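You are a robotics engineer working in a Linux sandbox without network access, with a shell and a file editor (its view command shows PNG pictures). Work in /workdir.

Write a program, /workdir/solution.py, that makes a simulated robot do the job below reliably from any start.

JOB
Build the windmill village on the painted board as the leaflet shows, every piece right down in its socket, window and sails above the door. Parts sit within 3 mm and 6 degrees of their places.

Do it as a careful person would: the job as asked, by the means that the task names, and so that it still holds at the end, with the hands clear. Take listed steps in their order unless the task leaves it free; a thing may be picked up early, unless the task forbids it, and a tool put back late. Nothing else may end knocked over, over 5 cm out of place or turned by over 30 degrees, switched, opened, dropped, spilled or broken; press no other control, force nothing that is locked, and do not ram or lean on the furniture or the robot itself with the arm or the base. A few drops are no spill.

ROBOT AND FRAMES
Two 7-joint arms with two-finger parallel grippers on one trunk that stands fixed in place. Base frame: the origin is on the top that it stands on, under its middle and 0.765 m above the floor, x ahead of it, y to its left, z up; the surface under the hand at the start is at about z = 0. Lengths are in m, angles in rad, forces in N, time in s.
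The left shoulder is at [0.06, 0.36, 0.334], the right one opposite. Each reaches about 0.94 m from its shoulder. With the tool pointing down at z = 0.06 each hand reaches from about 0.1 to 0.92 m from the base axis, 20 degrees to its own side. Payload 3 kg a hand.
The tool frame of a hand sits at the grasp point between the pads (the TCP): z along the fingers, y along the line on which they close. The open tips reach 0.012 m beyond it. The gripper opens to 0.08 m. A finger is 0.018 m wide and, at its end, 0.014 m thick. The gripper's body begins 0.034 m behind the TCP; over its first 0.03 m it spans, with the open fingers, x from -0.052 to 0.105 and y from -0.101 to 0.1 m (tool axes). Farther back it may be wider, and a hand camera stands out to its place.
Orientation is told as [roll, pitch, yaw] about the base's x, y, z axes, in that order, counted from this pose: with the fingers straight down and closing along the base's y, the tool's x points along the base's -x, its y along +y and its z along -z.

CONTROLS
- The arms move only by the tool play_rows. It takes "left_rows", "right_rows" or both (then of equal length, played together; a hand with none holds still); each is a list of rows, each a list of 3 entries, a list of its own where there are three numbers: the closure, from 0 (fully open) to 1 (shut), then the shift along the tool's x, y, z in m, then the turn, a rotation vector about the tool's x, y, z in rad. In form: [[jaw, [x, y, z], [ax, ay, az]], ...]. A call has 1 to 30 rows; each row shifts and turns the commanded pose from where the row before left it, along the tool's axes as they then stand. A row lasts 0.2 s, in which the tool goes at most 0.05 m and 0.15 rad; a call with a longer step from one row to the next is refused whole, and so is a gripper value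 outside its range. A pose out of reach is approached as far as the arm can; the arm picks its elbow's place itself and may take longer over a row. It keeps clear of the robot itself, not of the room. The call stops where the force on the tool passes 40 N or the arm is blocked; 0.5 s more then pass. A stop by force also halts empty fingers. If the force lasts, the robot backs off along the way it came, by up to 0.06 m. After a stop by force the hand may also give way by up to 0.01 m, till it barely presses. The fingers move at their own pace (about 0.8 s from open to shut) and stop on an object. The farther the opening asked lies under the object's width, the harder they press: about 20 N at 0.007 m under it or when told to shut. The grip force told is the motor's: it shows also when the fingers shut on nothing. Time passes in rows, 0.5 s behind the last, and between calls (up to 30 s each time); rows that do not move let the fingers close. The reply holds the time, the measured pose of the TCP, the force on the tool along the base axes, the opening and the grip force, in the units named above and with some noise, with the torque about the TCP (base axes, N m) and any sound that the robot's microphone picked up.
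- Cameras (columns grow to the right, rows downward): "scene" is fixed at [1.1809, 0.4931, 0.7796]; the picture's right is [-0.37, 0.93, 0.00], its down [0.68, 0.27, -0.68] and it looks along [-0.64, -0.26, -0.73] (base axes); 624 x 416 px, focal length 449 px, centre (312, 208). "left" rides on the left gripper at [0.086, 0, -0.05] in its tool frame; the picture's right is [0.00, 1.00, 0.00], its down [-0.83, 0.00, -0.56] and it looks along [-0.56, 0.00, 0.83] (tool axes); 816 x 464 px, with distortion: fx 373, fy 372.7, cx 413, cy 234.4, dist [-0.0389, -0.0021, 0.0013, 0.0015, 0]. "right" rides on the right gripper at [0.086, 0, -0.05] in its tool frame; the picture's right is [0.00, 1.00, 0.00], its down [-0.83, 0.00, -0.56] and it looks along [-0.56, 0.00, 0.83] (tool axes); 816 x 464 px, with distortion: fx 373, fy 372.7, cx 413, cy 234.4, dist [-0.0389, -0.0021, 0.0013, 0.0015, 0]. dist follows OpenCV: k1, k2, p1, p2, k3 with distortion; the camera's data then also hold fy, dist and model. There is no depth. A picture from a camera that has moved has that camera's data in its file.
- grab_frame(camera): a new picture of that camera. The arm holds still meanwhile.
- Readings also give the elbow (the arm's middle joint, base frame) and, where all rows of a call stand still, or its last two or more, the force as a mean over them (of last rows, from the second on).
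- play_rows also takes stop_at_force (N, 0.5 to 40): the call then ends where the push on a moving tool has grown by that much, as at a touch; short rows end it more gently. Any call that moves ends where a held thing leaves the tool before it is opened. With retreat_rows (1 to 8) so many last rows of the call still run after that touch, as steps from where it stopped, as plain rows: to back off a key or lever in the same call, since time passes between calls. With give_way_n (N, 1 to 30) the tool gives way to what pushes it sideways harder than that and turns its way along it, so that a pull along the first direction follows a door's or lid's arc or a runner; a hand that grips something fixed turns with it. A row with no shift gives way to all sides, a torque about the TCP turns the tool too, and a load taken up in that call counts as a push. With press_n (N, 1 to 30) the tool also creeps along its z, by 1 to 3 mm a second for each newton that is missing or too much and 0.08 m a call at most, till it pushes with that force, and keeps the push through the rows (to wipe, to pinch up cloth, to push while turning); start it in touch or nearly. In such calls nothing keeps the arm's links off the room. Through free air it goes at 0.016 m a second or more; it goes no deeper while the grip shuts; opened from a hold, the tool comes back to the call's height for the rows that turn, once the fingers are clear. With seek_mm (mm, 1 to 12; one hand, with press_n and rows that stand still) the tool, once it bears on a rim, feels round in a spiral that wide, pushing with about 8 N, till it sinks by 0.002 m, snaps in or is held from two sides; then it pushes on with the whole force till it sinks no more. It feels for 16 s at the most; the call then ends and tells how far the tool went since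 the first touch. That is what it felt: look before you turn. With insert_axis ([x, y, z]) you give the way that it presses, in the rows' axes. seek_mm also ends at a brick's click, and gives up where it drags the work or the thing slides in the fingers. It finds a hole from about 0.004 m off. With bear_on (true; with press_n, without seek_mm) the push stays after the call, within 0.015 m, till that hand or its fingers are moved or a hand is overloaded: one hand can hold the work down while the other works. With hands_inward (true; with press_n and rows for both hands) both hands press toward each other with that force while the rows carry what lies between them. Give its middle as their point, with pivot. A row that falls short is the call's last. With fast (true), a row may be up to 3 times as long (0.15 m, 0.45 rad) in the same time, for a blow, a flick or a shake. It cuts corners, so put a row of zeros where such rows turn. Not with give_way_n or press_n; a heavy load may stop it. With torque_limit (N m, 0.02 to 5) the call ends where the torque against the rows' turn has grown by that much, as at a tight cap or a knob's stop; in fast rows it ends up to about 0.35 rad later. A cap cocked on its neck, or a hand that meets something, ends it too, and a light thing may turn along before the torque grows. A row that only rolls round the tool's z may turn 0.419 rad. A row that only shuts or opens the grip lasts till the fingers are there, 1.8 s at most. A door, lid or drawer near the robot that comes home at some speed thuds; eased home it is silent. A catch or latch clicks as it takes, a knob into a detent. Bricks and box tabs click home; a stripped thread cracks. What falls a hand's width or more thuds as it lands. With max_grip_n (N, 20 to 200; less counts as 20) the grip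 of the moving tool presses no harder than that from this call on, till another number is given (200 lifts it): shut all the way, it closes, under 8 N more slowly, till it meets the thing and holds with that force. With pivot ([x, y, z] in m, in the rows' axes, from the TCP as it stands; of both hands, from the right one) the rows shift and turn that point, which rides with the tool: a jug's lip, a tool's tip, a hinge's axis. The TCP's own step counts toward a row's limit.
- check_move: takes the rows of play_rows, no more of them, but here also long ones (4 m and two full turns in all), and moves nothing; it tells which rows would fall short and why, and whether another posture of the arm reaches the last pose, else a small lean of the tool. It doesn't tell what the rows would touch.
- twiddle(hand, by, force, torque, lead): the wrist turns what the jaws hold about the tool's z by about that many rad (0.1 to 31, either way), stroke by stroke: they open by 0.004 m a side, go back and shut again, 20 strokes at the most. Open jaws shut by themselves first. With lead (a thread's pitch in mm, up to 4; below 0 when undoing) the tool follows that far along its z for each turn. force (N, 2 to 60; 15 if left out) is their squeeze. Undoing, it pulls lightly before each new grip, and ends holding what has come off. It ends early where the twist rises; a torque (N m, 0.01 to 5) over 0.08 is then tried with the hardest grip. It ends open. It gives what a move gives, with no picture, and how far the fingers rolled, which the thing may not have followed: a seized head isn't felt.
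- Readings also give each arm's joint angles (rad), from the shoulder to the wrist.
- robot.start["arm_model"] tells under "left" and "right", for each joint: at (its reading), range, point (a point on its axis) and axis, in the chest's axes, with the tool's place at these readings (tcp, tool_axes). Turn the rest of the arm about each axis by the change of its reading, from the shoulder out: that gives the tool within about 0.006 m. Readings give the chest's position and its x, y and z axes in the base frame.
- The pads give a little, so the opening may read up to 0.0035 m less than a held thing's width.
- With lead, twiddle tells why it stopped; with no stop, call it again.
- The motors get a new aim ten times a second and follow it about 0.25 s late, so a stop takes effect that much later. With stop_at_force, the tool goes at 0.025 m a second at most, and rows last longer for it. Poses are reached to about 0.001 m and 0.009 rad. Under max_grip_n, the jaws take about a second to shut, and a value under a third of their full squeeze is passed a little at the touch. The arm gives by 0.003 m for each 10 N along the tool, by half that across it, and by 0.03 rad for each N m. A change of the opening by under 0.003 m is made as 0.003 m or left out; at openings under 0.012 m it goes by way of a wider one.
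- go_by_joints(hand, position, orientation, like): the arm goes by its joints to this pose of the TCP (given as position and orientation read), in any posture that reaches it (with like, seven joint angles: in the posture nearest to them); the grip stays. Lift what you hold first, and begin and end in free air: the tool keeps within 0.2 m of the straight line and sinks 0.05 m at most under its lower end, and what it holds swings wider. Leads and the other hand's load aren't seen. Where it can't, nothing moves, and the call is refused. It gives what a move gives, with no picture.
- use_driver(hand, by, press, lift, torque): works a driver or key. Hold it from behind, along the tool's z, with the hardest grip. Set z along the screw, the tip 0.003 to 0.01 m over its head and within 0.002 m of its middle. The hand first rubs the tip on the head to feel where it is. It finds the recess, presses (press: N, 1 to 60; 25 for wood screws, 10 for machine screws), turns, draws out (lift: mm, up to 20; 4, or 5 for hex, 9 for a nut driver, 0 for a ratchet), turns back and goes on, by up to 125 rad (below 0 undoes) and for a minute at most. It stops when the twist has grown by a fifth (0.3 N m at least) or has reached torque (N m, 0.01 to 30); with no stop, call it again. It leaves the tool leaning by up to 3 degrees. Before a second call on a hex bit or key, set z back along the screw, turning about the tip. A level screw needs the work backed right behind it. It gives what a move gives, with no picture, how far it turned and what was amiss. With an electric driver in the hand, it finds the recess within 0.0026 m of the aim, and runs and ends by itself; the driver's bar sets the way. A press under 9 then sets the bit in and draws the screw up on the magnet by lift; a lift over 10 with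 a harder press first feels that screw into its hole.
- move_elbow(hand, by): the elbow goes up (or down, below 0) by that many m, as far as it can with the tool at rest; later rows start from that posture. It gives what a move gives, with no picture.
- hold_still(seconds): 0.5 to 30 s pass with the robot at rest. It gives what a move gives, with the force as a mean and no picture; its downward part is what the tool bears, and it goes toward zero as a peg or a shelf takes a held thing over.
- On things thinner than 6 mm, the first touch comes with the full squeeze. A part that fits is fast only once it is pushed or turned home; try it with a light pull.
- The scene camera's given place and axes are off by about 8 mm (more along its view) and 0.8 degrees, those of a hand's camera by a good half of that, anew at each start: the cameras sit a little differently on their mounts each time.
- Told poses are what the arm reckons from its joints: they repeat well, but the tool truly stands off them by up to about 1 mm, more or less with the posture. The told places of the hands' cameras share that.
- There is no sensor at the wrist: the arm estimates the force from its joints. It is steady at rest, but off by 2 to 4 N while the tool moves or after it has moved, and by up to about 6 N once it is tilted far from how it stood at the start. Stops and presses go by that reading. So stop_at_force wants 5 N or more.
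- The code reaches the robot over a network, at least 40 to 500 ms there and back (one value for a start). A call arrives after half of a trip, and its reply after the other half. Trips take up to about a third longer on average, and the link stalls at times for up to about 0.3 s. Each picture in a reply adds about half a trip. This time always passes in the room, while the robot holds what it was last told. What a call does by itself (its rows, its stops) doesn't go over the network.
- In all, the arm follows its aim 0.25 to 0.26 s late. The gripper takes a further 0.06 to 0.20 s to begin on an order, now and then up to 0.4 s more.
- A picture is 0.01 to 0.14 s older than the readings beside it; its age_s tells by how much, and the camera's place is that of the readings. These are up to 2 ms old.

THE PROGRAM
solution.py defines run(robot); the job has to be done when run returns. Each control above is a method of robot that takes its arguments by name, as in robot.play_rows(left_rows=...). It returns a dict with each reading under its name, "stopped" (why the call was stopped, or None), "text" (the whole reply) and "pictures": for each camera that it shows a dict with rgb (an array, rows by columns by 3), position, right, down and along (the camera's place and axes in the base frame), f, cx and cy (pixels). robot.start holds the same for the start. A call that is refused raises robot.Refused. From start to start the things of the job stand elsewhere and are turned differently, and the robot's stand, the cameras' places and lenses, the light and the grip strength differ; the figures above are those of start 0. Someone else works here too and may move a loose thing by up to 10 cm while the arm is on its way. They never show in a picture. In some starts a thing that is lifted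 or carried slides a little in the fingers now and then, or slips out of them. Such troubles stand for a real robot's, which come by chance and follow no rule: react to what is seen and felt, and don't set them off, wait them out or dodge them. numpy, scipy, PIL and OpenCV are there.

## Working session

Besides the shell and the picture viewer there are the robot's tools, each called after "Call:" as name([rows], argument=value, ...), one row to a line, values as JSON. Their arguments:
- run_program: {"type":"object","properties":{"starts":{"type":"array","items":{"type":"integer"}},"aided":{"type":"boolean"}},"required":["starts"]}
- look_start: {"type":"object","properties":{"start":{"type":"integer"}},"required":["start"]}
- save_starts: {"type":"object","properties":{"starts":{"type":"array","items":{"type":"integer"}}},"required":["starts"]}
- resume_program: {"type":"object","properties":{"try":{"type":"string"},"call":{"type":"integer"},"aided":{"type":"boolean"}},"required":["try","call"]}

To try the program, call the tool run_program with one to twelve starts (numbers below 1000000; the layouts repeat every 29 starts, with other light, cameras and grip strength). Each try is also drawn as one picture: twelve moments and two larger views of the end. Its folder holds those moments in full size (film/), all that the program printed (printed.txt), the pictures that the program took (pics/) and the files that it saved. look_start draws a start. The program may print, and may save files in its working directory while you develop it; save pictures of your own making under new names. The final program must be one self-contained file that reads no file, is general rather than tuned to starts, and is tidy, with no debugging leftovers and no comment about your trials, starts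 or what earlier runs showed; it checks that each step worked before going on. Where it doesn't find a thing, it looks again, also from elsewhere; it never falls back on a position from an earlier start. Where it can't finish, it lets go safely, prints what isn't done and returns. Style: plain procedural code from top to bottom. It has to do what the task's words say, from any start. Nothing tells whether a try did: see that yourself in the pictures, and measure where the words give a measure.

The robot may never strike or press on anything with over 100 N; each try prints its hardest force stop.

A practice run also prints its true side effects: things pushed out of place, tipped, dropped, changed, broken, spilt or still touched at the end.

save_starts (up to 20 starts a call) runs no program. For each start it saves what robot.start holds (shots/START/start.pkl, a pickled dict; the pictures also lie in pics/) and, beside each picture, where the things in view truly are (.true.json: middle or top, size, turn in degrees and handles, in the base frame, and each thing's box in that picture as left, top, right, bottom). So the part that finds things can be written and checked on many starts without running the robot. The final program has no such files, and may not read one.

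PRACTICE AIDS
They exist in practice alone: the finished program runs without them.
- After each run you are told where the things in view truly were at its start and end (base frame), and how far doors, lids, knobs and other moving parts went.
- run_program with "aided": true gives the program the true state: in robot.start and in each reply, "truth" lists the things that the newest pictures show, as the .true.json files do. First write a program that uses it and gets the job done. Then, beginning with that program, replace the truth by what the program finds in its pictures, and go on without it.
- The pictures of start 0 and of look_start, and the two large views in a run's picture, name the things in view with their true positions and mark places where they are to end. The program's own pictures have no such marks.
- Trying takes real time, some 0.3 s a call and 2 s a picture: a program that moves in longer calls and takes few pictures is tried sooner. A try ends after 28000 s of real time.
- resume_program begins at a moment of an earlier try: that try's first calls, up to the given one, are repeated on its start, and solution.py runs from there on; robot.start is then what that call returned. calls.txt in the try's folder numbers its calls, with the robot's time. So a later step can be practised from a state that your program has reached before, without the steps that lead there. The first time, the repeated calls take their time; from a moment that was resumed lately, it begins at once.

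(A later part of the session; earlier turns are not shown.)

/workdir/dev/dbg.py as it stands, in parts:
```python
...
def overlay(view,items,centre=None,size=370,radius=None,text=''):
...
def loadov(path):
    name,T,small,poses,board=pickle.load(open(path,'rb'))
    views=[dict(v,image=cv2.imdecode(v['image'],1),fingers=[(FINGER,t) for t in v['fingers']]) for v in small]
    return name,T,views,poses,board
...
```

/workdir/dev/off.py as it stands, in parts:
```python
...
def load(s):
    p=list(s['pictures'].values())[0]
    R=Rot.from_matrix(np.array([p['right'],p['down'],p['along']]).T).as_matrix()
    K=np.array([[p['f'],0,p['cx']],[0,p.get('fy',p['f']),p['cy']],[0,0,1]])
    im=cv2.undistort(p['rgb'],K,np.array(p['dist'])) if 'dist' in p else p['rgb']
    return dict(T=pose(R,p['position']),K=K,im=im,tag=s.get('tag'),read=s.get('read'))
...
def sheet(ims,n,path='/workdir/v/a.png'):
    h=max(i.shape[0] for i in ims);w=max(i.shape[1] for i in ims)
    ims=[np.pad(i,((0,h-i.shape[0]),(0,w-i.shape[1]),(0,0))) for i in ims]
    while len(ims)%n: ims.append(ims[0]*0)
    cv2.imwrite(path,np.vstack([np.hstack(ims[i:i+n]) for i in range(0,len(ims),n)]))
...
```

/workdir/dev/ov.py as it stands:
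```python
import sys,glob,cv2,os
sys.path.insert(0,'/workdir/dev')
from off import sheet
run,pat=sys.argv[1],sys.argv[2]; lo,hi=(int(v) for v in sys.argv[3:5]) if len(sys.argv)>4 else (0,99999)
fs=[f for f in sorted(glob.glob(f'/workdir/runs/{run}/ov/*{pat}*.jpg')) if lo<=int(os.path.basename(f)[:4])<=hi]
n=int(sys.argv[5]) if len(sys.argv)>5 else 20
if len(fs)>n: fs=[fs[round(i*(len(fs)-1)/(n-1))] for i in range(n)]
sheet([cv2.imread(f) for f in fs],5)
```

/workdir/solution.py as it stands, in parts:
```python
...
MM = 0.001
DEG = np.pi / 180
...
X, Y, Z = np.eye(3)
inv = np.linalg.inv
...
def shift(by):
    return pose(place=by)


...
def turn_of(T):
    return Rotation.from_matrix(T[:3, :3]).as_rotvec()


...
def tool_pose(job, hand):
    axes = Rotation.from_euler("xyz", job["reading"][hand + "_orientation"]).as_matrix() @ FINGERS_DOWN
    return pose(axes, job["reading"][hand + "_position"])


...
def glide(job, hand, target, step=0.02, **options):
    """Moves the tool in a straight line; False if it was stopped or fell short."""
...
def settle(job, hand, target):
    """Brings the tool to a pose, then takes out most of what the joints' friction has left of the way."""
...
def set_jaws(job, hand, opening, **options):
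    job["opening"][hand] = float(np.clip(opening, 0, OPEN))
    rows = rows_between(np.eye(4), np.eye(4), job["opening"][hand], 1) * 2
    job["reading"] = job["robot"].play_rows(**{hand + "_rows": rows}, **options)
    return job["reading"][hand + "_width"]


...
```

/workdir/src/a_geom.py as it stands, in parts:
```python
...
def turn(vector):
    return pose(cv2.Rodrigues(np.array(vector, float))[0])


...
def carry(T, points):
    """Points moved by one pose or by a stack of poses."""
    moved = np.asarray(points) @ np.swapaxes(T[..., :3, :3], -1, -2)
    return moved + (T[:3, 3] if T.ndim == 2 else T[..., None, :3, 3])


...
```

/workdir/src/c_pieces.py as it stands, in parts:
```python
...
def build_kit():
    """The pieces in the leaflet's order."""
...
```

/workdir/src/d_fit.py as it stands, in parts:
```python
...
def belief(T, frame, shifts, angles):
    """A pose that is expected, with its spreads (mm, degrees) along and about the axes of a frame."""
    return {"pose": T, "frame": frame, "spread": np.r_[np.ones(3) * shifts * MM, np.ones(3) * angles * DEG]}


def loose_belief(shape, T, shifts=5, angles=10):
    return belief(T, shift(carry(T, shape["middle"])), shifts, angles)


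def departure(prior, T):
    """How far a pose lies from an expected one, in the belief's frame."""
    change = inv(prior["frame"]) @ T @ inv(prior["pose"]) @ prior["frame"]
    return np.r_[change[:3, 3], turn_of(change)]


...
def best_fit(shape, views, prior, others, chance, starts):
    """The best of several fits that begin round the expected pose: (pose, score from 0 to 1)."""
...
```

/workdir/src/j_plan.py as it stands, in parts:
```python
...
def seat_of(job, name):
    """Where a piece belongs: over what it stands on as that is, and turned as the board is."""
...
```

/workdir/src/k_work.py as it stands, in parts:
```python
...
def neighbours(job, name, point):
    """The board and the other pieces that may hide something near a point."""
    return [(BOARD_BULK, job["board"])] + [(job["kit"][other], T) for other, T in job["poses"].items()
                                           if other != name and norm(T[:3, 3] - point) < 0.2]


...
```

Call:
resume_program(try="012_start0", call=886)

```text
start 0: the program ran to its end; ended at 1489 s after 290 calls; force stops 0; side effects: none; picture: runs/013_start0/film.png
truly, at the start (base frame, m): painted village board middle [0.549, 0.183, 0.01], turned 180.0 degrees; mill tower foot middle [0.751, 0.413, 0.038], turned -145.0 degrees; mill tower top middle [0.858, 0.391, 0.033], turned 109.0 degrees; well roof middle [0.849, 0.201, 0.028], turned -55.0 degrees; mill roof middle [0.757, 0.299, 0.034], turned -5.0 degrees; sail cross middle [0.262, 0.318, 0.03], turned -16.0 degrees; tall cypress middle [0.35, 0.208, 0.071], turned 179.0 degrees; stone well middle [0.632, 0.34, 0.016], turned 175.0 degrees; stone bridge middle [0.205, 0.47, 0.02], turned 46.0 degrees; little olive tree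 middle [0.365, 0.124, 0.034], turned 153.0 degrees; clay donkey middle [0.34, 0.437, 0.037], turned 164.0 degrees; short cypress middle [0.861, 0.3, 0.02], turned -61.0 degrees; windmill leaflet middle [0.522, -0.073, 0.133], turned 168.0 degrees; flower bunch middle [0.926, -0.019, 0.254], turned 90.0 degrees; village piece tray middle [0.282, 0.319, 0.014], turned 179.0 degrees; village piece tray middle [0.818, 0.316, 0.012], turned 180.0 degrees
truly, at the end (base frame, m): painted village board middle [0.549, 0.183, 0.01], turned -180.0 degrees; mill tower foot middle [0.595, 0.148, 0.04], turned 180.0 degrees; mill tower top middle [0.595, 0.143, 0.087], turned 179.0 degrees; well roof middle [0.634, 0.221, 0.029], turned 0.0 degrees; mill roof middle [0.595, 0.146, 0.13], turned 178.0 degrees; sail cross middle [0.596, 0.177, 0.133], turned -52.0 degrees; tall cypress middle [0.527, 0.115, 0.073], turned 33.0 degrees; stone well middle [0.632, 0.231, 0.026], turned -95.0 degrees; stone bridge middle [0.205, 0.47, 0.02], turned 46.0 degrees; little olive tree middle [0.454, 0.133, 0.044], turned -111.0 degrees; clay donkey middle [0.34, 0.437, 0.037], turned 164.0 degrees; short cypress middle [0.652, 0.117, 0.053], turned -60.0 degrees; village piece tray middle [0.821, 0.312, 0.012], turned -180.0 degrees; windmill leaflet middle [0.522, -0.073, 0.133], turned 168.0 degrees; village piece tray middle [0.282, 0.319, 0.014], turned 179.0 degrees; flower jug middle [0.946, -0.001, 0.101], turned 40.0 degrees
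```

```bash
cd /workdir && cut -c1-130 runs/013_start0/log.txt | head -70; python3 dev/ov.py 013_start0 well 0 9999 20
```

```text
 145 c886 == well roof
 157 c894  look l well roof True 0.83 2 mid [848.4 202.5  27.1] tilt 94  
 157 c894   plan l rest [573.6 430.8] t82 w 6 at [-25.    8.5  28. ] tilts 7 8
 173 c907    held True 0.79 0.79 d 0.2 0.2 -0.1 -1.1 1.1 0.7 w 5.2
 196 c921  look l well roof True 0.82 2 mid [574.6 398.4  10.5] tilt 77  
 196 c921   plan l well roof w 58 at [ 0.   2.4 63.8] tilts 25 52
 236 c943    touch [-0.8 -0.4 -0.2]
 240 c945    release at -0.6 -0.2 -0.3 -0.0 0.3 179.7
 256 c954  look l well roof True 0.68 2 mid [632.2 236.4  42.4] tilt 5  err 1.9 -3.1 5.6
 256 c954   plan l well roof w 58 at [ 0.  0. 62.] tilts 35 30
 274 c969    held True 0.66 0.82 d 0.8 0.6 -3.2 1.2 -3.4 0.2 w 58.1
 314 c994    touch [-0.7  0.2 -0.2]
 318 c996    release at -1.1 -0.1 -0.2 -0.1 -0.6 -179.8
 336 c1010  look l well roof True 0.58 3 mid [631.1 233.2  41.1] tilt 6  err 3.1 -4.2 8.0
 337 c1010   plan l well roof w 58 at [ 0.  0. 62.] tilts 35 30
 356 c1024    held True 0.52 0.63 d 2.3 0.1 -5.5 4.7 -15.0 0.2 w 59.2
 359 c1025   INSERT FAILED
 364 c1029    held True 0.58 0.69 d 0.8 0.4 -1.4 -3.9 9.7 -3.9 w 59.2
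 368 c1030    touch [-5.7 -7.9 12.2]
 368 c1030    release at -5.7 -7.9 12.2 -11.0 -6.2 -178.3
 387 c1045  look l well roof False 0.44 3 mid [630.5 233.1  58.3] tilt 7  err 9.8 12.2 8.2
 439 c1091 recognise 3 scans; missing []
 450 c1098  look l well roof True 0.81 2 mid [633.3 222.   29.1] tilt 77  
 450 c1098   NO PLAN left well roof
 491 c1130 calibrate right True 5.7 -0.6 -3.9 0.3 -0.1 0.3 board 548.2 184.1 18.4 0.1 -0.3 179.9
 503 c1138  look r well roof True 0.76 2 mid [633.6 221.6  28.7] tilt 77  
 504 c1138   NO PLAN right well roof
 546 c1171 recognise 2 scans; missing []
 552 c1172 TIME LIMIT
 552 c1172 end
```

View /workdir/v/a.png

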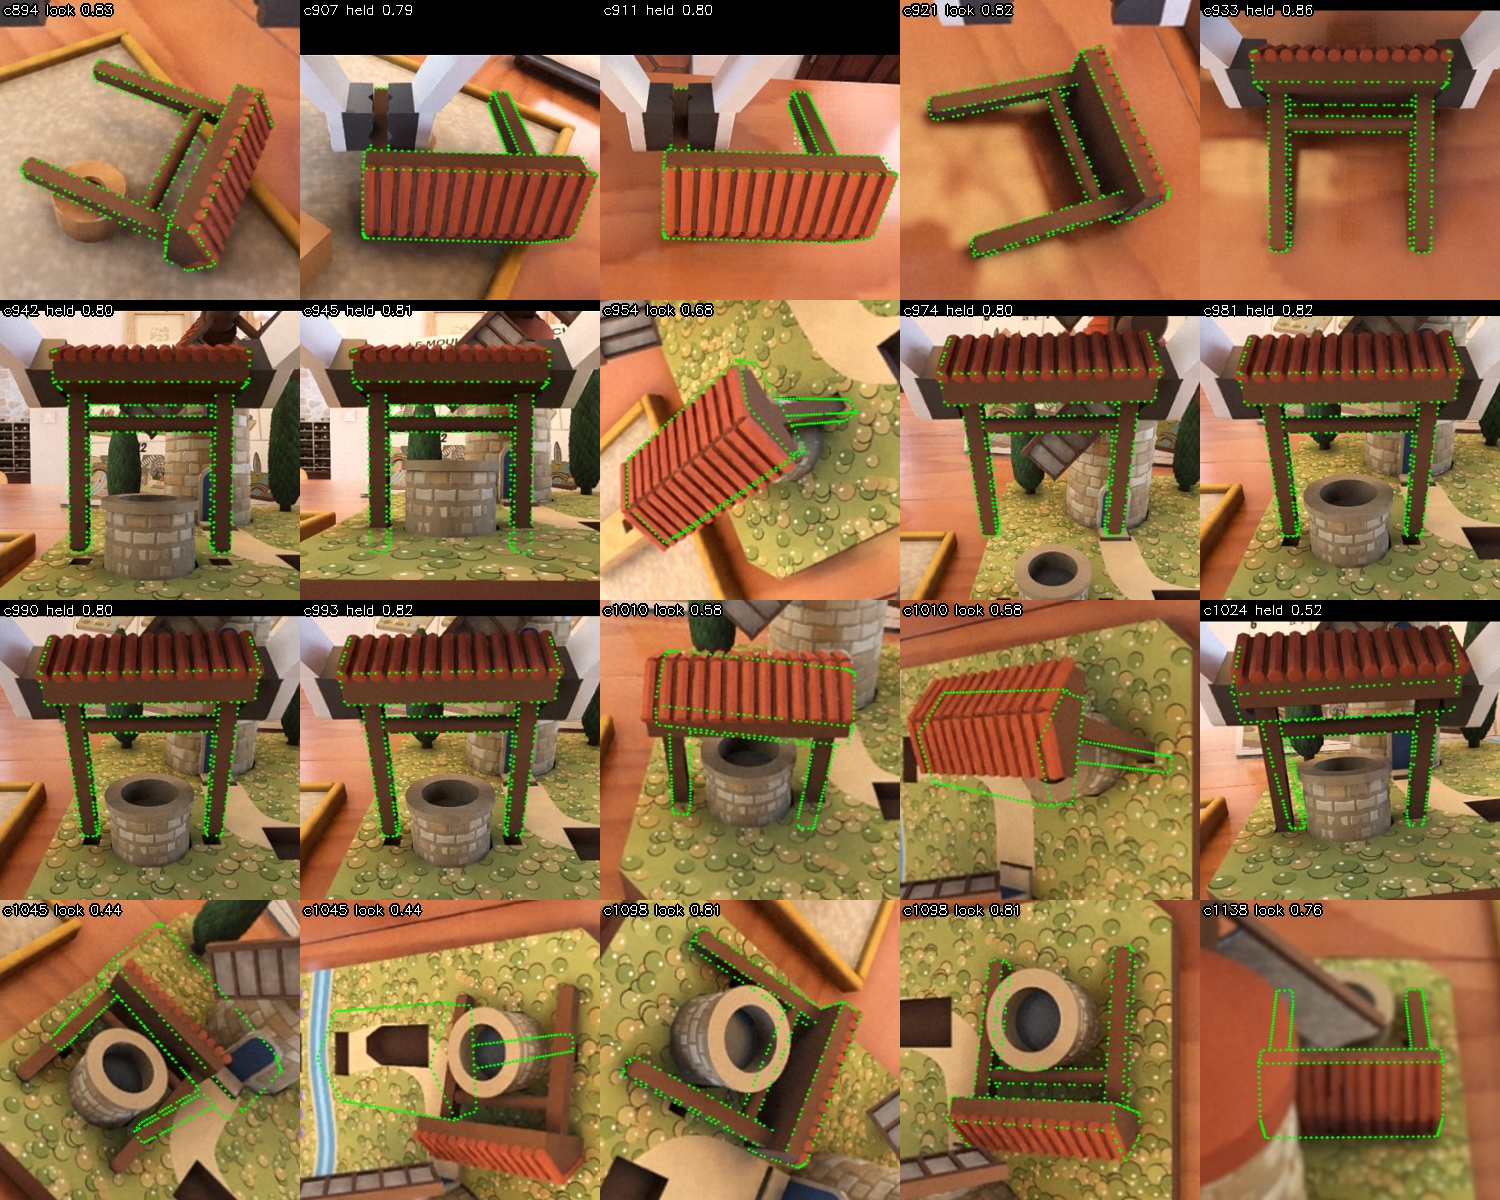

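```bash
cd /workdir && cat > dev/s1.py <<'E'
exec(open('/workdir/dev/dbg.py').read())
kit=build_kit();ims=[]
for f in ('0954','1010'):
    name,T,views,poses,board=loadov(f'/workdir/runs/013_start0/ov/{f}_look_wellroof.pkl')
    job=dict(kit=kit,poses=poses,board=board);S=seat_of(job,name)@turn(Z*np.pi);sh=kit[name]
    o=neighbours(job,name,T[:3,3])
    for label,prior in (('mid',loose_belief(sh,S,2.5,5)),('foot',belief(S,S,1,6))):
        res=[best_fit(sh,views,prior,o,np.random.default_rng(k),6) for k in range(6)]
        print(f,label,[round(r[1],2) for r in res])
    T2,s=max(res,key=lambda r:r[1]);print(departure(prior,T2)*np.r_[[1000]*3,[57.3]*3])
    ims+=[overlay(v,[(sh,T2)]) for v in views[:2]]
    for v in views[:2]:
        ims.append(overlay(v,[(kit['sail cross'],poses['sail cross'])]))
sheet(ims,4)
E
cd dev && python3 s1.py; cd ..; grep -E "^ *(94[2-8]|99[3-9])\b" runs/013_start0/calls.txt | cut -c1-330
```

```text
0954 mid [np.float64(0.71), np.float64(0.55), np.float64(0.58), np.float64(0.58), np.float64(0.58), np.float64(0.76)]
0954 foot [np.float64(0.8), np.float64(0.57), np.float64(0.58), np.float64(0.58), np.float64(0.6), np.float64(0.61)]
[ 0.46 -0.77  0.63 -9.85  0.05 -0.11]
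1010 mid [np.float64(0.71), np.float64(0.55), np.float64(0.57), np.float64(0.54), np.float64(0.54), np.float64(0.74)]
1010 foot [np.float64(0.73), np.float64(0.55), np.float64(0.54), np.float64(0.58), np.float64(0.56), np.float64(0.62)]
[ 0.32 -0.68  0.2  -9.26 -0.69  0.5 ]
942 1185.8 s play_rows
943 1186.9 s hold_still
944 1187.0 s grab_frame
945 1191.0 s play_rows
946 1192.2 s hold_still
947 1192.2 s grab_frame
948 1193.8 s play_rows
993 1242.6 s grab_frame
994 1243.7 s play_rows
995 1245.0 s hold_still
996 1245.1 s grab_frame
997 1249.2 s play_rows
998 1250.3 s hold_still
999 1250.4 s grab_frame
```

View /workdir/v/a.png

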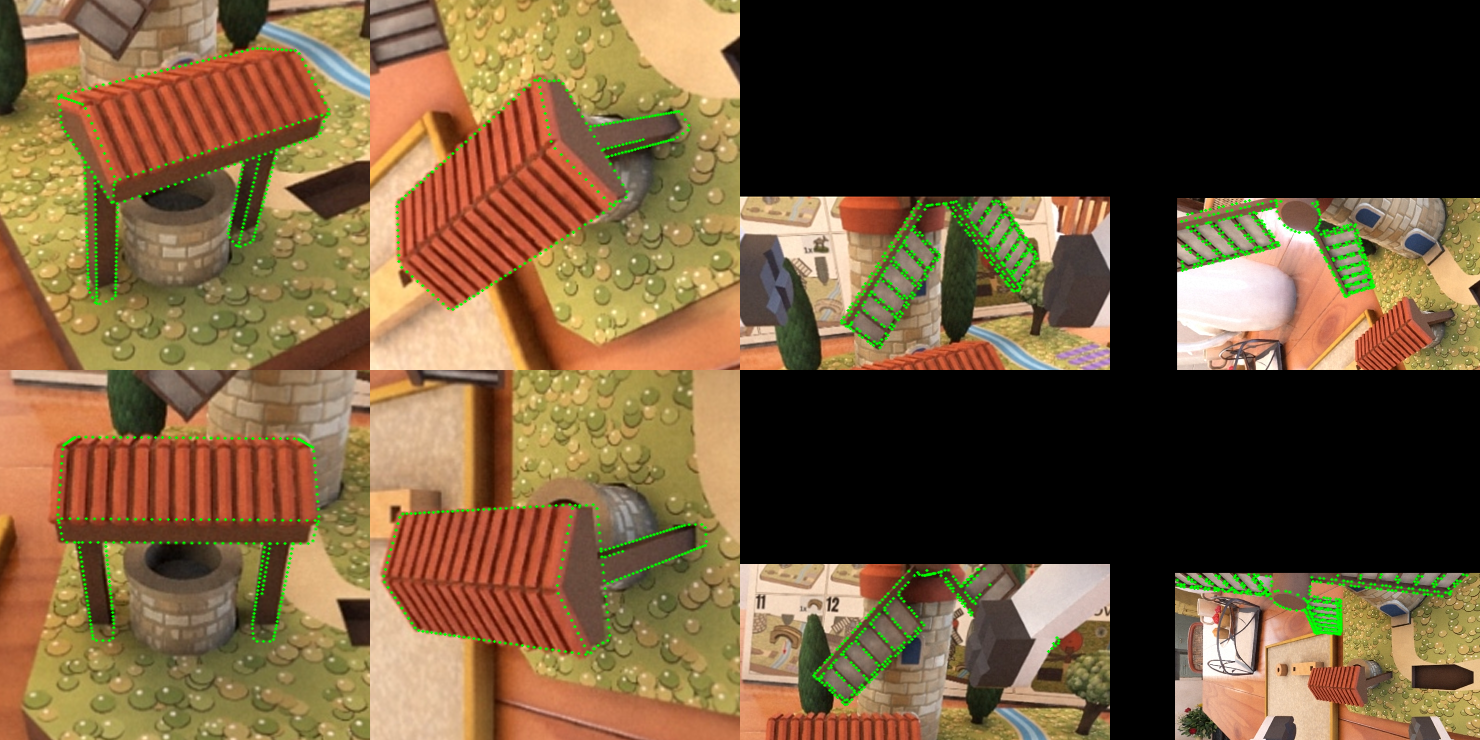

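```bash
cd /workdir && cat src/*.py > solution.py && cat >> solution.py <<'E'

def run(robot):
    job={'robot':robot,'reading':robot.hold_still(seconds=.5),'opening':{'left':0},'mount':{},'gain':{},'held':None}
    h='left';job['aim']={h:tool_pose(job,h)};T0=tool_pose(job,h)
    np.set_printoptions(precision=1,suppress=True)
    def tell(s,pic=True):
        job['reading']=r=robot.hold_still(seconds=.5);T=tool_pose(job,h);t=''
        if pic:
            t=[(x['centre'],x.get('tilt'),x['yaw']) for x in robot.grab_frame(camera=h)['truth'] if x['name']=='well roof']
        print(s,(T-T0)[:3,3]*1000,turn_of(T@inv(T0))/DEG,np.array(r['left_contact_force']),round(r['left_width']*1000,1),t)
    tell('start')
    for w in (.055,.058,.061,.064,.07):
        set_jaws(job,h,w);tell(w)
    glide(job,h,shift(Z*.035)@job['aim'][h],.008);tell('up')
E
```

```text
(no output)
```

Call:
resume_program(try="013_start0", call=947, aided=true)

```text
start 0: the program ran to its end; ended at 1210 s after 21 calls; force stops 0; side effects: none; picture: runs/014_start0/film.png
truly, at the start (base frame, m): painted village board middle [0.549, 0.183, 0.01], turned 180.0 degrees; mill tower foot middle [0.751, 0.413, 0.038], turned -145.0 degrees; mill tower top middle [0.858, 0.391, 0.033], turned 109.0 degrees; well roof middle [0.849, 0.201, 0.028], turned -55.0 degrees; mill roof middle [0.757, 0.299, 0.034], turned -5.0 degrees; sail cross middle [0.262, 0.318, 0.03], turned -16.0 degrees; tall cypress middle [0.35, 0.208, 0.071], turned 179.0 degrees; stone well middle [0.632, 0.34, 0.016], turned 175.0 degrees; stone bridge middle [0.205, 0.47, 0.02], turned 46.0 degrees; little olive tree middle [0.365, 0.124, 0.034], turned 153.0 degrees; clay donkey middle [0.34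, 0.437, 0.037], turned 164.0 degrees; short cypress middle [0.861, 0.3, 0.02], turned -61.0 degrees; windmill leaflet middle [0.522, -0.073, 0.133], turned 168.0 degrees; flower bunch middle [0.926, -0.019, 0.254], turned 90.0 degrees; village piece tray middle [0.282, 0.319, 0.014], turned 179.0 degrees; village piece tray middle [0.818, 0.316, 0.012], turned 180.0 degrees
truly, at the end (base frame, m): painted village board middle [0.549, 0.183, 0.01], turned -180.0 degrees; mill tower foot middle [0.595, 0.148, 0.04], turned 180.0 degrees; mill tower top middle [0.595, 0.144, 0.087], turned 179.0 degrees; well roof middle [0.633, 0.226, 0.045], turned 0.0 degrees; mill roof middle [0.595, 0.146, 0.13], turned 180.0 degrees; sail cross middle [0.595, 0.177, 0.133], turned -82.0 degrees; tall cypress middle [0.527, 0.115, 0.073], turned 33.0 degrees; stone well middle [0.632, 0.231, 0.026], turned -95.0 degrees; stone bridge middle [0.205, 0.47, 0.02], turned 46.0 degrees; little olive tree middle [0.454, 0.133, 0.044], turned -111.0 degrees; short cypress middle [0.652, 0.117, 0.053], turned -60.0 degrees; village piece tray middle [0.821, 0.312, 0.012], turned -180.0 degrees; windmill leaflet middle [0.522, -0.073, 0.133], turned 168.0 degrees; village piece tray middle [0.282, 0.319, 0.014], turned 179.0 degrees; flower jug middle [0.946, -0.001, 0.101], turned 40.0 degrees; flower bunch middle [0.926, -0.019, 0.254], turned 90.0 degrees
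start [ 0.  -0.1  0. ] [ 0.  0. -0.] [-1.4 -0.2 -1.9] 58.1 [([0.633, 0.231, 0.046], 0, -1.0)]
0.055 [ 0.  -0.1  0. ] [ 0.  0. -0.] [-1.3 -0.1 -2. ] 58.1 [([0.633, 0.231, 0.046], 0, -1.0)]
0.058 [ 0.  -0.1 -0.1] [ 0.  0. -0.] [-1.4 -0.1 -2.3] 58.1 [([0.633, 0.226, 0.045], 9, 0.0)]
0.061 [ 0.  -0.1 -0.2] [ 0.  0. -0.] [-1.3 -0.2 -2.2] 61.1 [([0.633, 0.226, 0.045], 9, 0.0)]
0.064 [ 0.  -0.1 -0.2] [ 0.  0. -0.] [-1.4 -0.1 -2.2] 64.0 [([0.633, 0.226, 0.045], 9, 0.0)]
0.07 [-0.1 -0.1 -0.3] [ 0.  0. -0.] [-1.4 -0.1 -2.2] 69.9 [([0.633, 0.226, 0.045], 9, 0.0)]
up [-0.4  0.  35.1] [ 0.  0. -0.] [-3.2 -2.7 -2.3] 69.9 [([0.633, 0.226, 0.045], 9, 0.0)]
```

```bash
cd /workdir && python3 - <<'E'
import json,glob
for s in list(range(10))+list(range(11,29))+[39]:
    out={}
    for f in glob.glob(f'/workdir/shots/{s}/pics/*.true.json'):
        for t in json.load(open(f))['things']: out[t['name']]=t
    t=out.get('well roof')
    if t and t['tilt']<30: print(s,t)
print(json.load(open('/workdir/shots/0/pics/000_scene.true.json')).keys())
E
python3 - <<'E'
s=open('/workdir/solution.py').read()
s=s[:s.index("    tell('start')")]+'''    tell('start')
    for n in (12,28):
        r=robot.play_rows(left_rows=[[1,[0,0,0],[0,0,0]]]*15,press_n=n,insert_axis=(-Z@T0[:3,:3]).tolist())
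        print(n,[l for l in r['text'].split(chr(10)) if not l.startswith(('right','chest','left_j','left_e','time'))]);tell('pressed')
    job['aim'][h]=tool_pose(job,h)
    set_jaws(job,h,.07);tell('open')
    glide(job,h,shift(Z*.035)@job['aim'][h],.008);tell('up')
'''
open('/workdir/solution.py','w').write(s)
E
```

```text
5 {'name': 'well roof', 'centre': [0.641, 0.359, 0.036], 'size': [0.058, 0.03, 0.071], 'yaw': -112.0, 'tilt': 0, 'foot_top_z': [0.0, 0.071], 'box': [247, 247, 308, 302]}
6 {'name': 'well roof', 'centre': [0.616, 0.373, 0.036], 'size': [0.058, 0.03, 0.071], 'yaw': -167.0, 'tilt': 0, 'foot_top_z': [0.0, 0.071], 'box': [349, 286, 387, 357]}
8 {'name': 'well roof', 'centre': [0.654, 0.342, 0.036], 'size': [0.058, 0.03, 0.071], 'yaw': -157.0, 'tilt': 0, 'foot_top_z': [0.0, 0.071], 'box': [312, 246, 359, 314]}
13 {'name': 'well roof', 'centre': [0.771, 0.221, 0.046], 'size': [0.058, 0.03, 0.071], 'yaw': -177.0, 'tilt': 0, 'foot_top_z': [0.01, 0.081], 'box': [179, 334, 221, 383]}
17 {'name': 'well roof', 'centre': [0.656, 0.405, 0.036], 'size': [0.058, 0.03, 0.071], 'yaw': 91.0, 'tilt': 0, 'foot_top_z': [0.0, 0.071], 'box': [291, 261, 347, 304]}
20 {'name': 'well roof', 'centre': [0.625, -0.379, 0.046], 'size': [0.058, 0.03, 0.071], 'yaw': 90.0, 'tilt': 0, 'foot_top_z': [0.01, 0.081]}
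23 {'name': 'well roof', 'centre': [0.664, 0.447, 0.036], 'size': [0.058, 0.03, 0.071], 'yaw': 150.0, 'tilt': 0, 'foot_top_z': [0.0, 0.071], 'box': [362, 229, 410, 299]}
25 {'name': 'well roof', 'centre': [0.761, 0.223, 0.046], 'size': [0.058, 0.03, 0.071], 'yaw': 178.0, 'tilt': 0, 'foot_top_z': [0.01, 0.081], 'box': [172, 279, 218, 343]}
26 {'name': 'well roof', 'centre': [0.653, 0.353, 0.036], 'size': [0.058, 0.03, 0.071], 'yaw': 146.0, 'tilt': 0, 'foot_top_z': [0.0, 0.071], 'box': [272, 254, 336, 349]}
27 {'name': 'well roof', 'centre': [0.663, 0.438, 0.036], 'size': [0.058, 0.03, 0.071], 'yaw': 44.0, 'tilt': 0, 'foot_top_z': [0.0, 0.071], 'box': [365, 242, 418, 305]}
dict_keys(['time_s', 'things'])
```

Call:
resume_program(try="013_start0", call=947, aided=true)

```text
start 0: the program ran to its end; ended at 1211 s after 15 calls; force stops 0; side effects: none; picture: runs/015_start0/film.png
truly, at the start (base frame, m): painted village board middle [0.549, 0.183, 0.01], turned 180.0 degrees; mill tower foot middle [0.751, 0.413, 0.038], turned -145.0 degrees; mill tower top middle [0.858, 0.391, 0.033], turned 109.0 degrees; well roof middle [0.849, 0.201, 0.028], turned -55.0 degrees; mill roof middle [0.757, 0.299, 0.034], turned -5.0 degrees; sail cross middle [0.262, 0.318, 0.03], turned -16.0 degrees; tall cypress middle [0.35, 0.208, 0.071], turned 179.0 degrees; stone well middle [0.632, 0.34, 0.016], turned 175.0 degrees; stone bridge middle [0.205, 0.47, 0.02], turned 46.0 degrees; little olive tree middle [0.365, 0.124, 0.034], turned 153.0 degrees; clay donkey middle [0.34, 0.437, 0.037], turned 164.0 degrees; short cypress middle [0.861, 0.3, 0.02], turned -61.0 degrees; windmill leaflet middle [0.522, -0.073, 0.133], turned 168.0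 degrees; flower bunch middle [0.926, -0.019, 0.254], turned 90.0 degrees; village piece tray middle [0.282, 0.319, 0.014], turned 179.0 degrees; village piece tray middle [0.818, 0.316, 0.012], turned 180.0 degrees
truly, at the end (base frame, m): painted village board middle [0.549, 0.183, 0.01], turned 180.0 degrees; mill tower foot middle [0.595, 0.148, 0.04], turned 180.0 degrees; mill tower top middle [0.595, 0.143, 0.087], turned 179.0 degrees; well roof middle [0.633, 0.226, 0.045], turned 0.0 degrees; mill roof middle [0.595, 0.146, 0.13], turned 180.0 degrees; sail cross middle [0.595, 0.177, 0.133], turned -82.0 degrees; tall cypress middle [0.527, 0.116, 0.073], turned 33.0 degrees; stone well middle [0.633, 0.231, 0.026], turned -95.0 degrees; stone bridge middle [0.205, 0.47, 0.02], turned 46.0 degrees; little olive tree middle [0.454, 0.133, 0.044], turned -111.0 degrees; clay donkey middle [0.34, 0.437, 0.037], turned 164.0 degrees; short cypress middle [0.652, 0.117, 0.053], turned -60.0 degrees; village piece tray middle [0.821, 0.312, 0.012], turned -180.0 degrees; windmill leaflet middle [0.522, -0.073, 0.133], turned 168.0 degrees; village piece tray middle [0.282, 0.319, 0.014], turned 179.0 degrees; flower jug middle [0.946, -0.001, 0.101], turned 40.0 degrees
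start [ 0.  -0.1  0. ] [-0.  0. -0.] [-1.4 -0.2 -1.9] 58.1 [([0.633, 0.231, 0.046], 0, -1.0)]
12 ['left_position: [0.6321, 0.234, 0.0728]', 'left_orientation: [0.0, -0.923, -1.58]', 'left_contact_force: [-6.4, -0.2, 11.0]', 'left_mean force: [-6.79, 0.04, 11.72]', 'left_torque: [-0.43, 0.08, 0.07]', 'left_width: 0.0581', 'left_grasp_force: 20.1', "left joints allow a turn about the tool's z of: [2.443, -4.538]"]
pressed [ 0.   0.2 -0.1] [-0.1  0.  -0.1] [-6.4 -0.1 10.9] 58.1 [([0.633, 0.231, 0.046], 0, -1.0)]
28 ['left_position: [0.6323, 0.2336, 0.0445]', 'left_orientation: [-0.002, -0.908, -1.574]', 'left_contact_force: [-12.5, -1.9, 25.6]', 'left_mean force: [-9.39, -0.18, 18.34]', 'left_torque: [0.54, 0.19, 0.52]', 'left_width: 0.0555', 'left_grasp_force: 19.5', "left joints allow a turn about the tool's z of: [1.047, -4.538]"]
pressed [  0.2  -0.2 -28.4] [0.7 0.1 0.1] [-12.5  -1.6  25.7] 55.5 [([0.633, 0.23, 0.046], 1, 0.0)]
open [  0.2   0.  -28.6] [0.9 0.1 0.1] [-2.3 -0.2 -2. ] 69.6 [([0.633, 0.226, 0.045], 9, 0.0)]
up [-0.5  0.9 -4.9] [-0.2  0.1  0.3] [-2.  -3.  -3.6] 69.6 [([0.633, 0.226, 0.045], 9, 0.0)]
```

```bash
cd /workdir && cat > dev/s1.py <<'E'
exec(open('/workdir/dev/dbg.py').read())
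kit=build_kit();ims=[]
for f,i in (('0894_look',0),('0894_look',1),('0921_look',0),('0921_look',1),('0933_held',0),('0907_held',0)):
    name,T,views,poses,board=loadov(f'/workdir/runs/013_start0/ov/{f}_wellroof.pkl')
    for x in (-.025,.025):
        ims.append(overlay(views[i],[(kit[name],T)],centre=carry(T,(x,0,.002)),radius=.008))
sheet(ims,4)
E
cd dev && python3 s1.py
```

```text
(no output)
```

View /workdir/v/a.png

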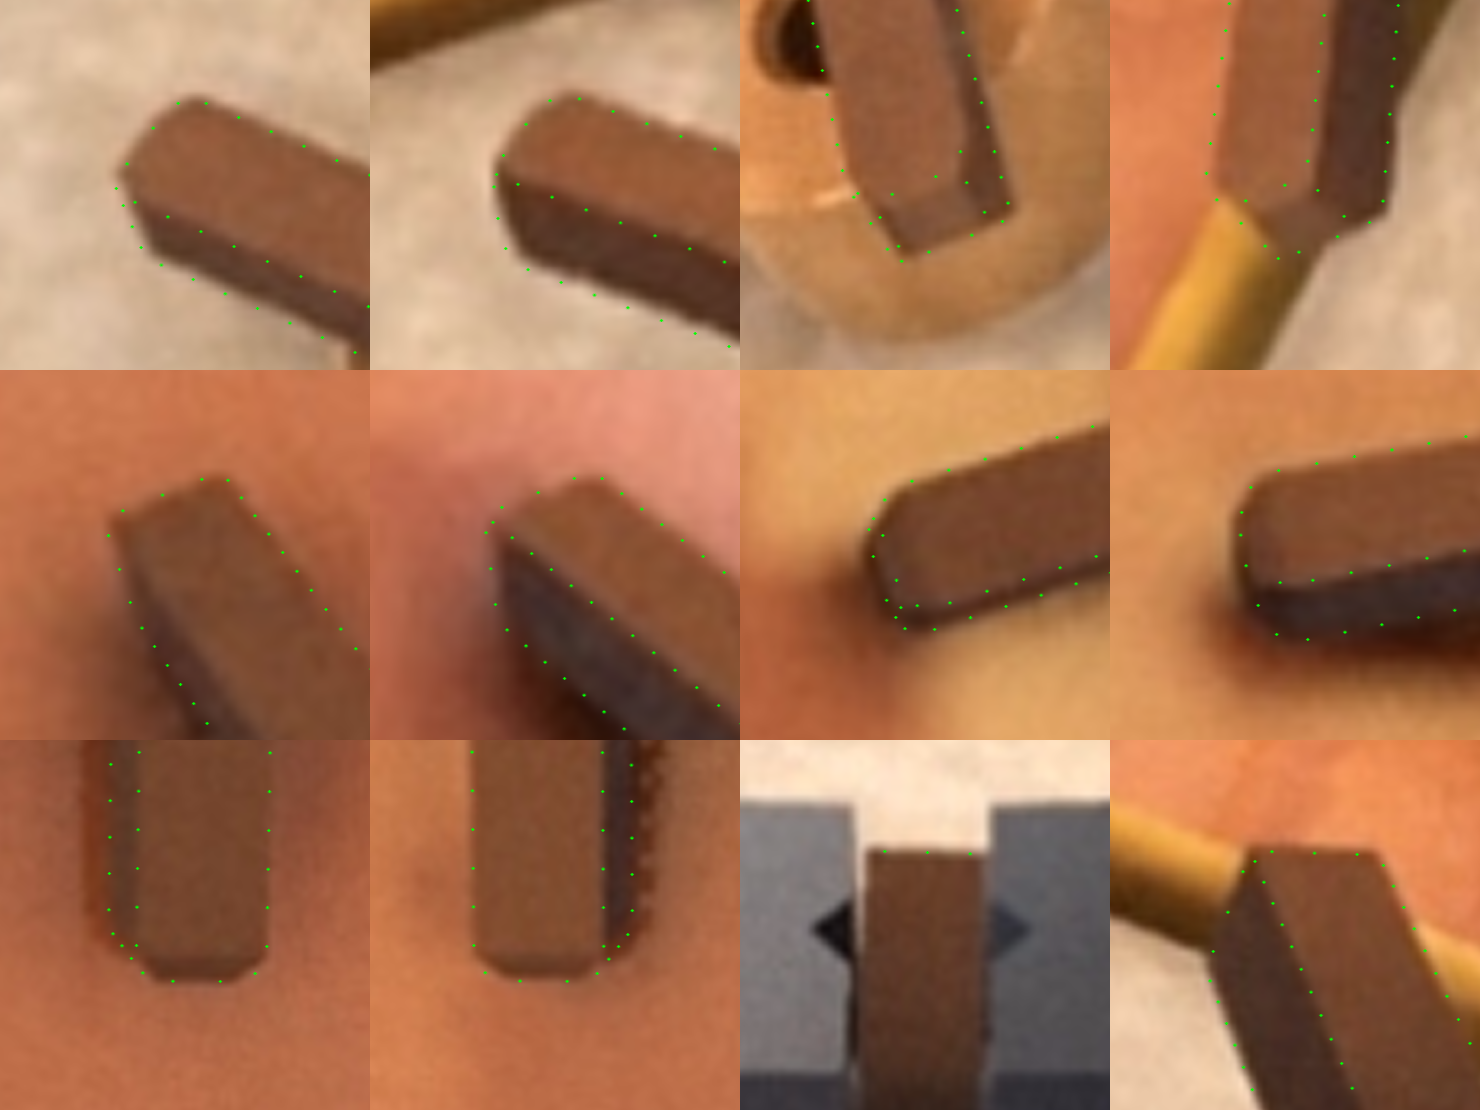

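```bash
cd /workdir && python3 - <<'E'
s=open('/workdir/solution.py').read()
s=s[:s.index("    def tell(")]+'''    def truth():
        return [x for x in robot.grab_frame(camera=h)['truth'] if x['name']=='well roof'][0]
    rng=np.random.default_rng(1);foot=np.array([.6325,.231,.010])
    res={}
    for k in range(36):
        z=(1.5,0,3)[k%3];off=np.r_[rng.uniform(-.5,.5,2)+(-.5,0),z]*MM if k else np.r_[0,0,z]*MM
        G=shift(off)@T0
        settle(job,h,shift(Z*3*MM)@G)
        if z: settle(job,h,G)
        else: glide(job,h,shift(-Z*8*MM)@job['aim'][h],.0012,stop_at_force=7)
        d=(tool_pose(job,h)-T0)[:3,3]*1000;b=truth()
        set_jaws(job,h,.07);robot.hold_still(seconds=.5);t=truth()
        res.setdefault(z,[]).append('%s held %d %.0f -> %d %.0f'%(d,b['tilt'],b['centre'][1]*1000,t['tilt'],t['centre'][1]*1000))
        lean=0 if t['tilt']<4 else 9.3*np.sign(.231-t['centre'][1])
        settle(job,h,shift(foot+(-.0005,0,0))@turn(X*lean*DEG)@shift(-foot)@T0)
        set_jaws(job,h,0)
    for z in res: print(z,'; '.join(res[z]))
    set_jaws(job,h,.07)
'''
open('/workdir/solution.py','w').write(s)
E
```

```text
(no output)
```

Call:
resume_program(try="013_start0", call=947, aided=true)

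```text
start 0: the program ran to its end; ended at 1575 s after 423 calls; force stops 0; side effects: none; picture: runs/016_start0/film.png
truly, at the start (base frame, m): painted village board middle [0.549, 0.183, 0.01], turned 180.0 degrees; mill tower foot middle [0.751, 0.413, 0.038], turned -145.0 degrees; mill tower top middle [0.858, 0.391, 0.033], turned 109.0 degrees; well roof middle [0.849, 0.201, 0.028], turned -55.0 degrees; mill roof middle [0.757, 0.299, 0.034], turned -5.0 degrees; sail cross middle [0.262, 0.318, 0.03], turned -16.0 degrees; tall cypress middle [0.35, 0.208, 0.071], turned 179.0 degrees; stone well middle [0.632, 0.34, 0.016], turned 175.0 degrees; stone bridge middle [0.205, 0.47, 0.02], turned 46.0 degrees; little olive tree middle [0.365, 0.124, 0.034], turned 153.0 degrees; clay donkey middle [0.34, 0.437, 0.037], turned 164.0 degrees; short cypress middle [0.861, 0.3, 0.02], turned -61.0 degrees; windmill leaflet middle [0.522, -0.073, 0.133], turned 168.0 degrees; flower bunch middle [0.926, -0.019, 0.254], turned 90.0 degrees; village piece tray middle [0.282, 0.319, 0.014], turned 179.0 degrees; village piece tray middle [0.818, 0.316, 0.012], turned 180.0 degrees
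truly, at the end (base frame, m): painted village board middle [0.549, 0.183, 0.01], turned 180.0 degrees; mill tower foot middle [0.595, 0.148, 0.04], turned 180.0 degrees; mill tower top middle [0.595, 0.144, 0.087], turned 179.0 degrees; well roof middle [0.632, 0.231, 0.046], turned 0.0 degrees; mill roof middle [0.595, 0.146, 0.13], turned 180.0 degrees; sail cross middle [0.595, 0.177, 0.133], turned -75.0 degrees; tall cypress middle [0.527, 0.115, 0.073], turned 33.0 degrees; stone well middle [0.632, 0.231, 0.026], turned -95.0 degrees; stone bridge middle [0.205, 0.47, 0.02], turned 46.0 degrees; little olive tree middle [0.454, 0.133, 0.044], turned -111.0 degrees; clay donkey middle [0.34, 0.437, 0.037], turned 164.0 degrees; short cypress middle [0.652, 0.117, 0.053], turned -60.0 degrees; village piece tray middle [0.821, 0.312, 0.012], turned -180.0 degrees; windmill leaflet middle [0.522, -0.073, 0.133], turned 168.0 degrees; village piece tray middle [0.282, 0.319, 0.014], turned 179.0 degrees; flower jug middle [0.946, -0.001, 0.101], turned 40.0 degrees
1.5 [0.  0.  1.6] held 0 231 -> 1 232; [-0.8  0.   1.8] held 0 230 -> 0 230; [-0.6 -0.1  1.4] held 1 232 -> 0 232; [-1.1  0.5  1.6] held 0 231 -> 1 231; [-0.6  0.6  1.6] held 0 231 -> 0 230; [-1.2  0.3  1.3] held 0 231 -> 0 231; [-0.2  0.5  1.2] held 0 231 -> 9 226; [-0.6  0.6  1.3] held 0 231 -> 0 231; [-0.1  0.4  2. ] held 0 232 -> 0 232; [-0.9  0.1  1.5] held 0 231 -> 1 231; [-0.4 -0.3  1.5] held 0 232 -> 0 232; [-0.4 -0.1  1.2] held 1 232 -> 9 236
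0 [-0.8  0.5  0. ] held 1 232 -> 9 236; [-0.2  0.1 -0.3] held 0 230 -> 0 230; [-0.6  0.1  0. ] held 0 232 -> 0 232; [-0.2  0.  -0.2] held 1 231 -> 9 236; [-0.1  0.4  0.5] held 0 231 -> 1 232; [-0.5 -0.4  0.6] held 0 230 -> 0 231; [-1.   0.2 -0.5] held 1 232 -> 9 226; [-0.3 -0.4 -0.2] held 0 232 -> 9 236; [-0.6  0.3  0.7] held 0 231 -> 0 232; [-1.1 -0.1 -0.1] held 1 231 -> 1 230; [-0.9 -0.7 -0.3] held 0 231 -> 1 231; [-0.4  0.1 -0.4] held 1 230 -> 9 236
3 [-0.9  0.4  2.7] held 0 230 -> 0 231; [-0.7 -0.2  3. ] held 1 230 -> 9 226; [-0.9 -0.1  2.8] held 0 231 -> 0 231; [-0.2  0.1  3.2] held 0 230 -> 9 236; [-0.4 -0.5  2.8] held 1 231 -> 0 231; [-0.5  0.2  2.8] held 1 232 -> 9 236; [-0.4 -0.5  2.6] held 0 232 -> 0 232; [ 0.  -0.4  2.4] held 1 230 -> 9 226; [-0.2 -0.1  2.9] held 0 231 -> 0 231; [-0.2  0.   3.1] held 1 231 -> 9 226; [-1.   0.3  2.3] held 1 232 -> 1 232; [-0.3  0.5  2.7] held 0 231 -> 0 231
```

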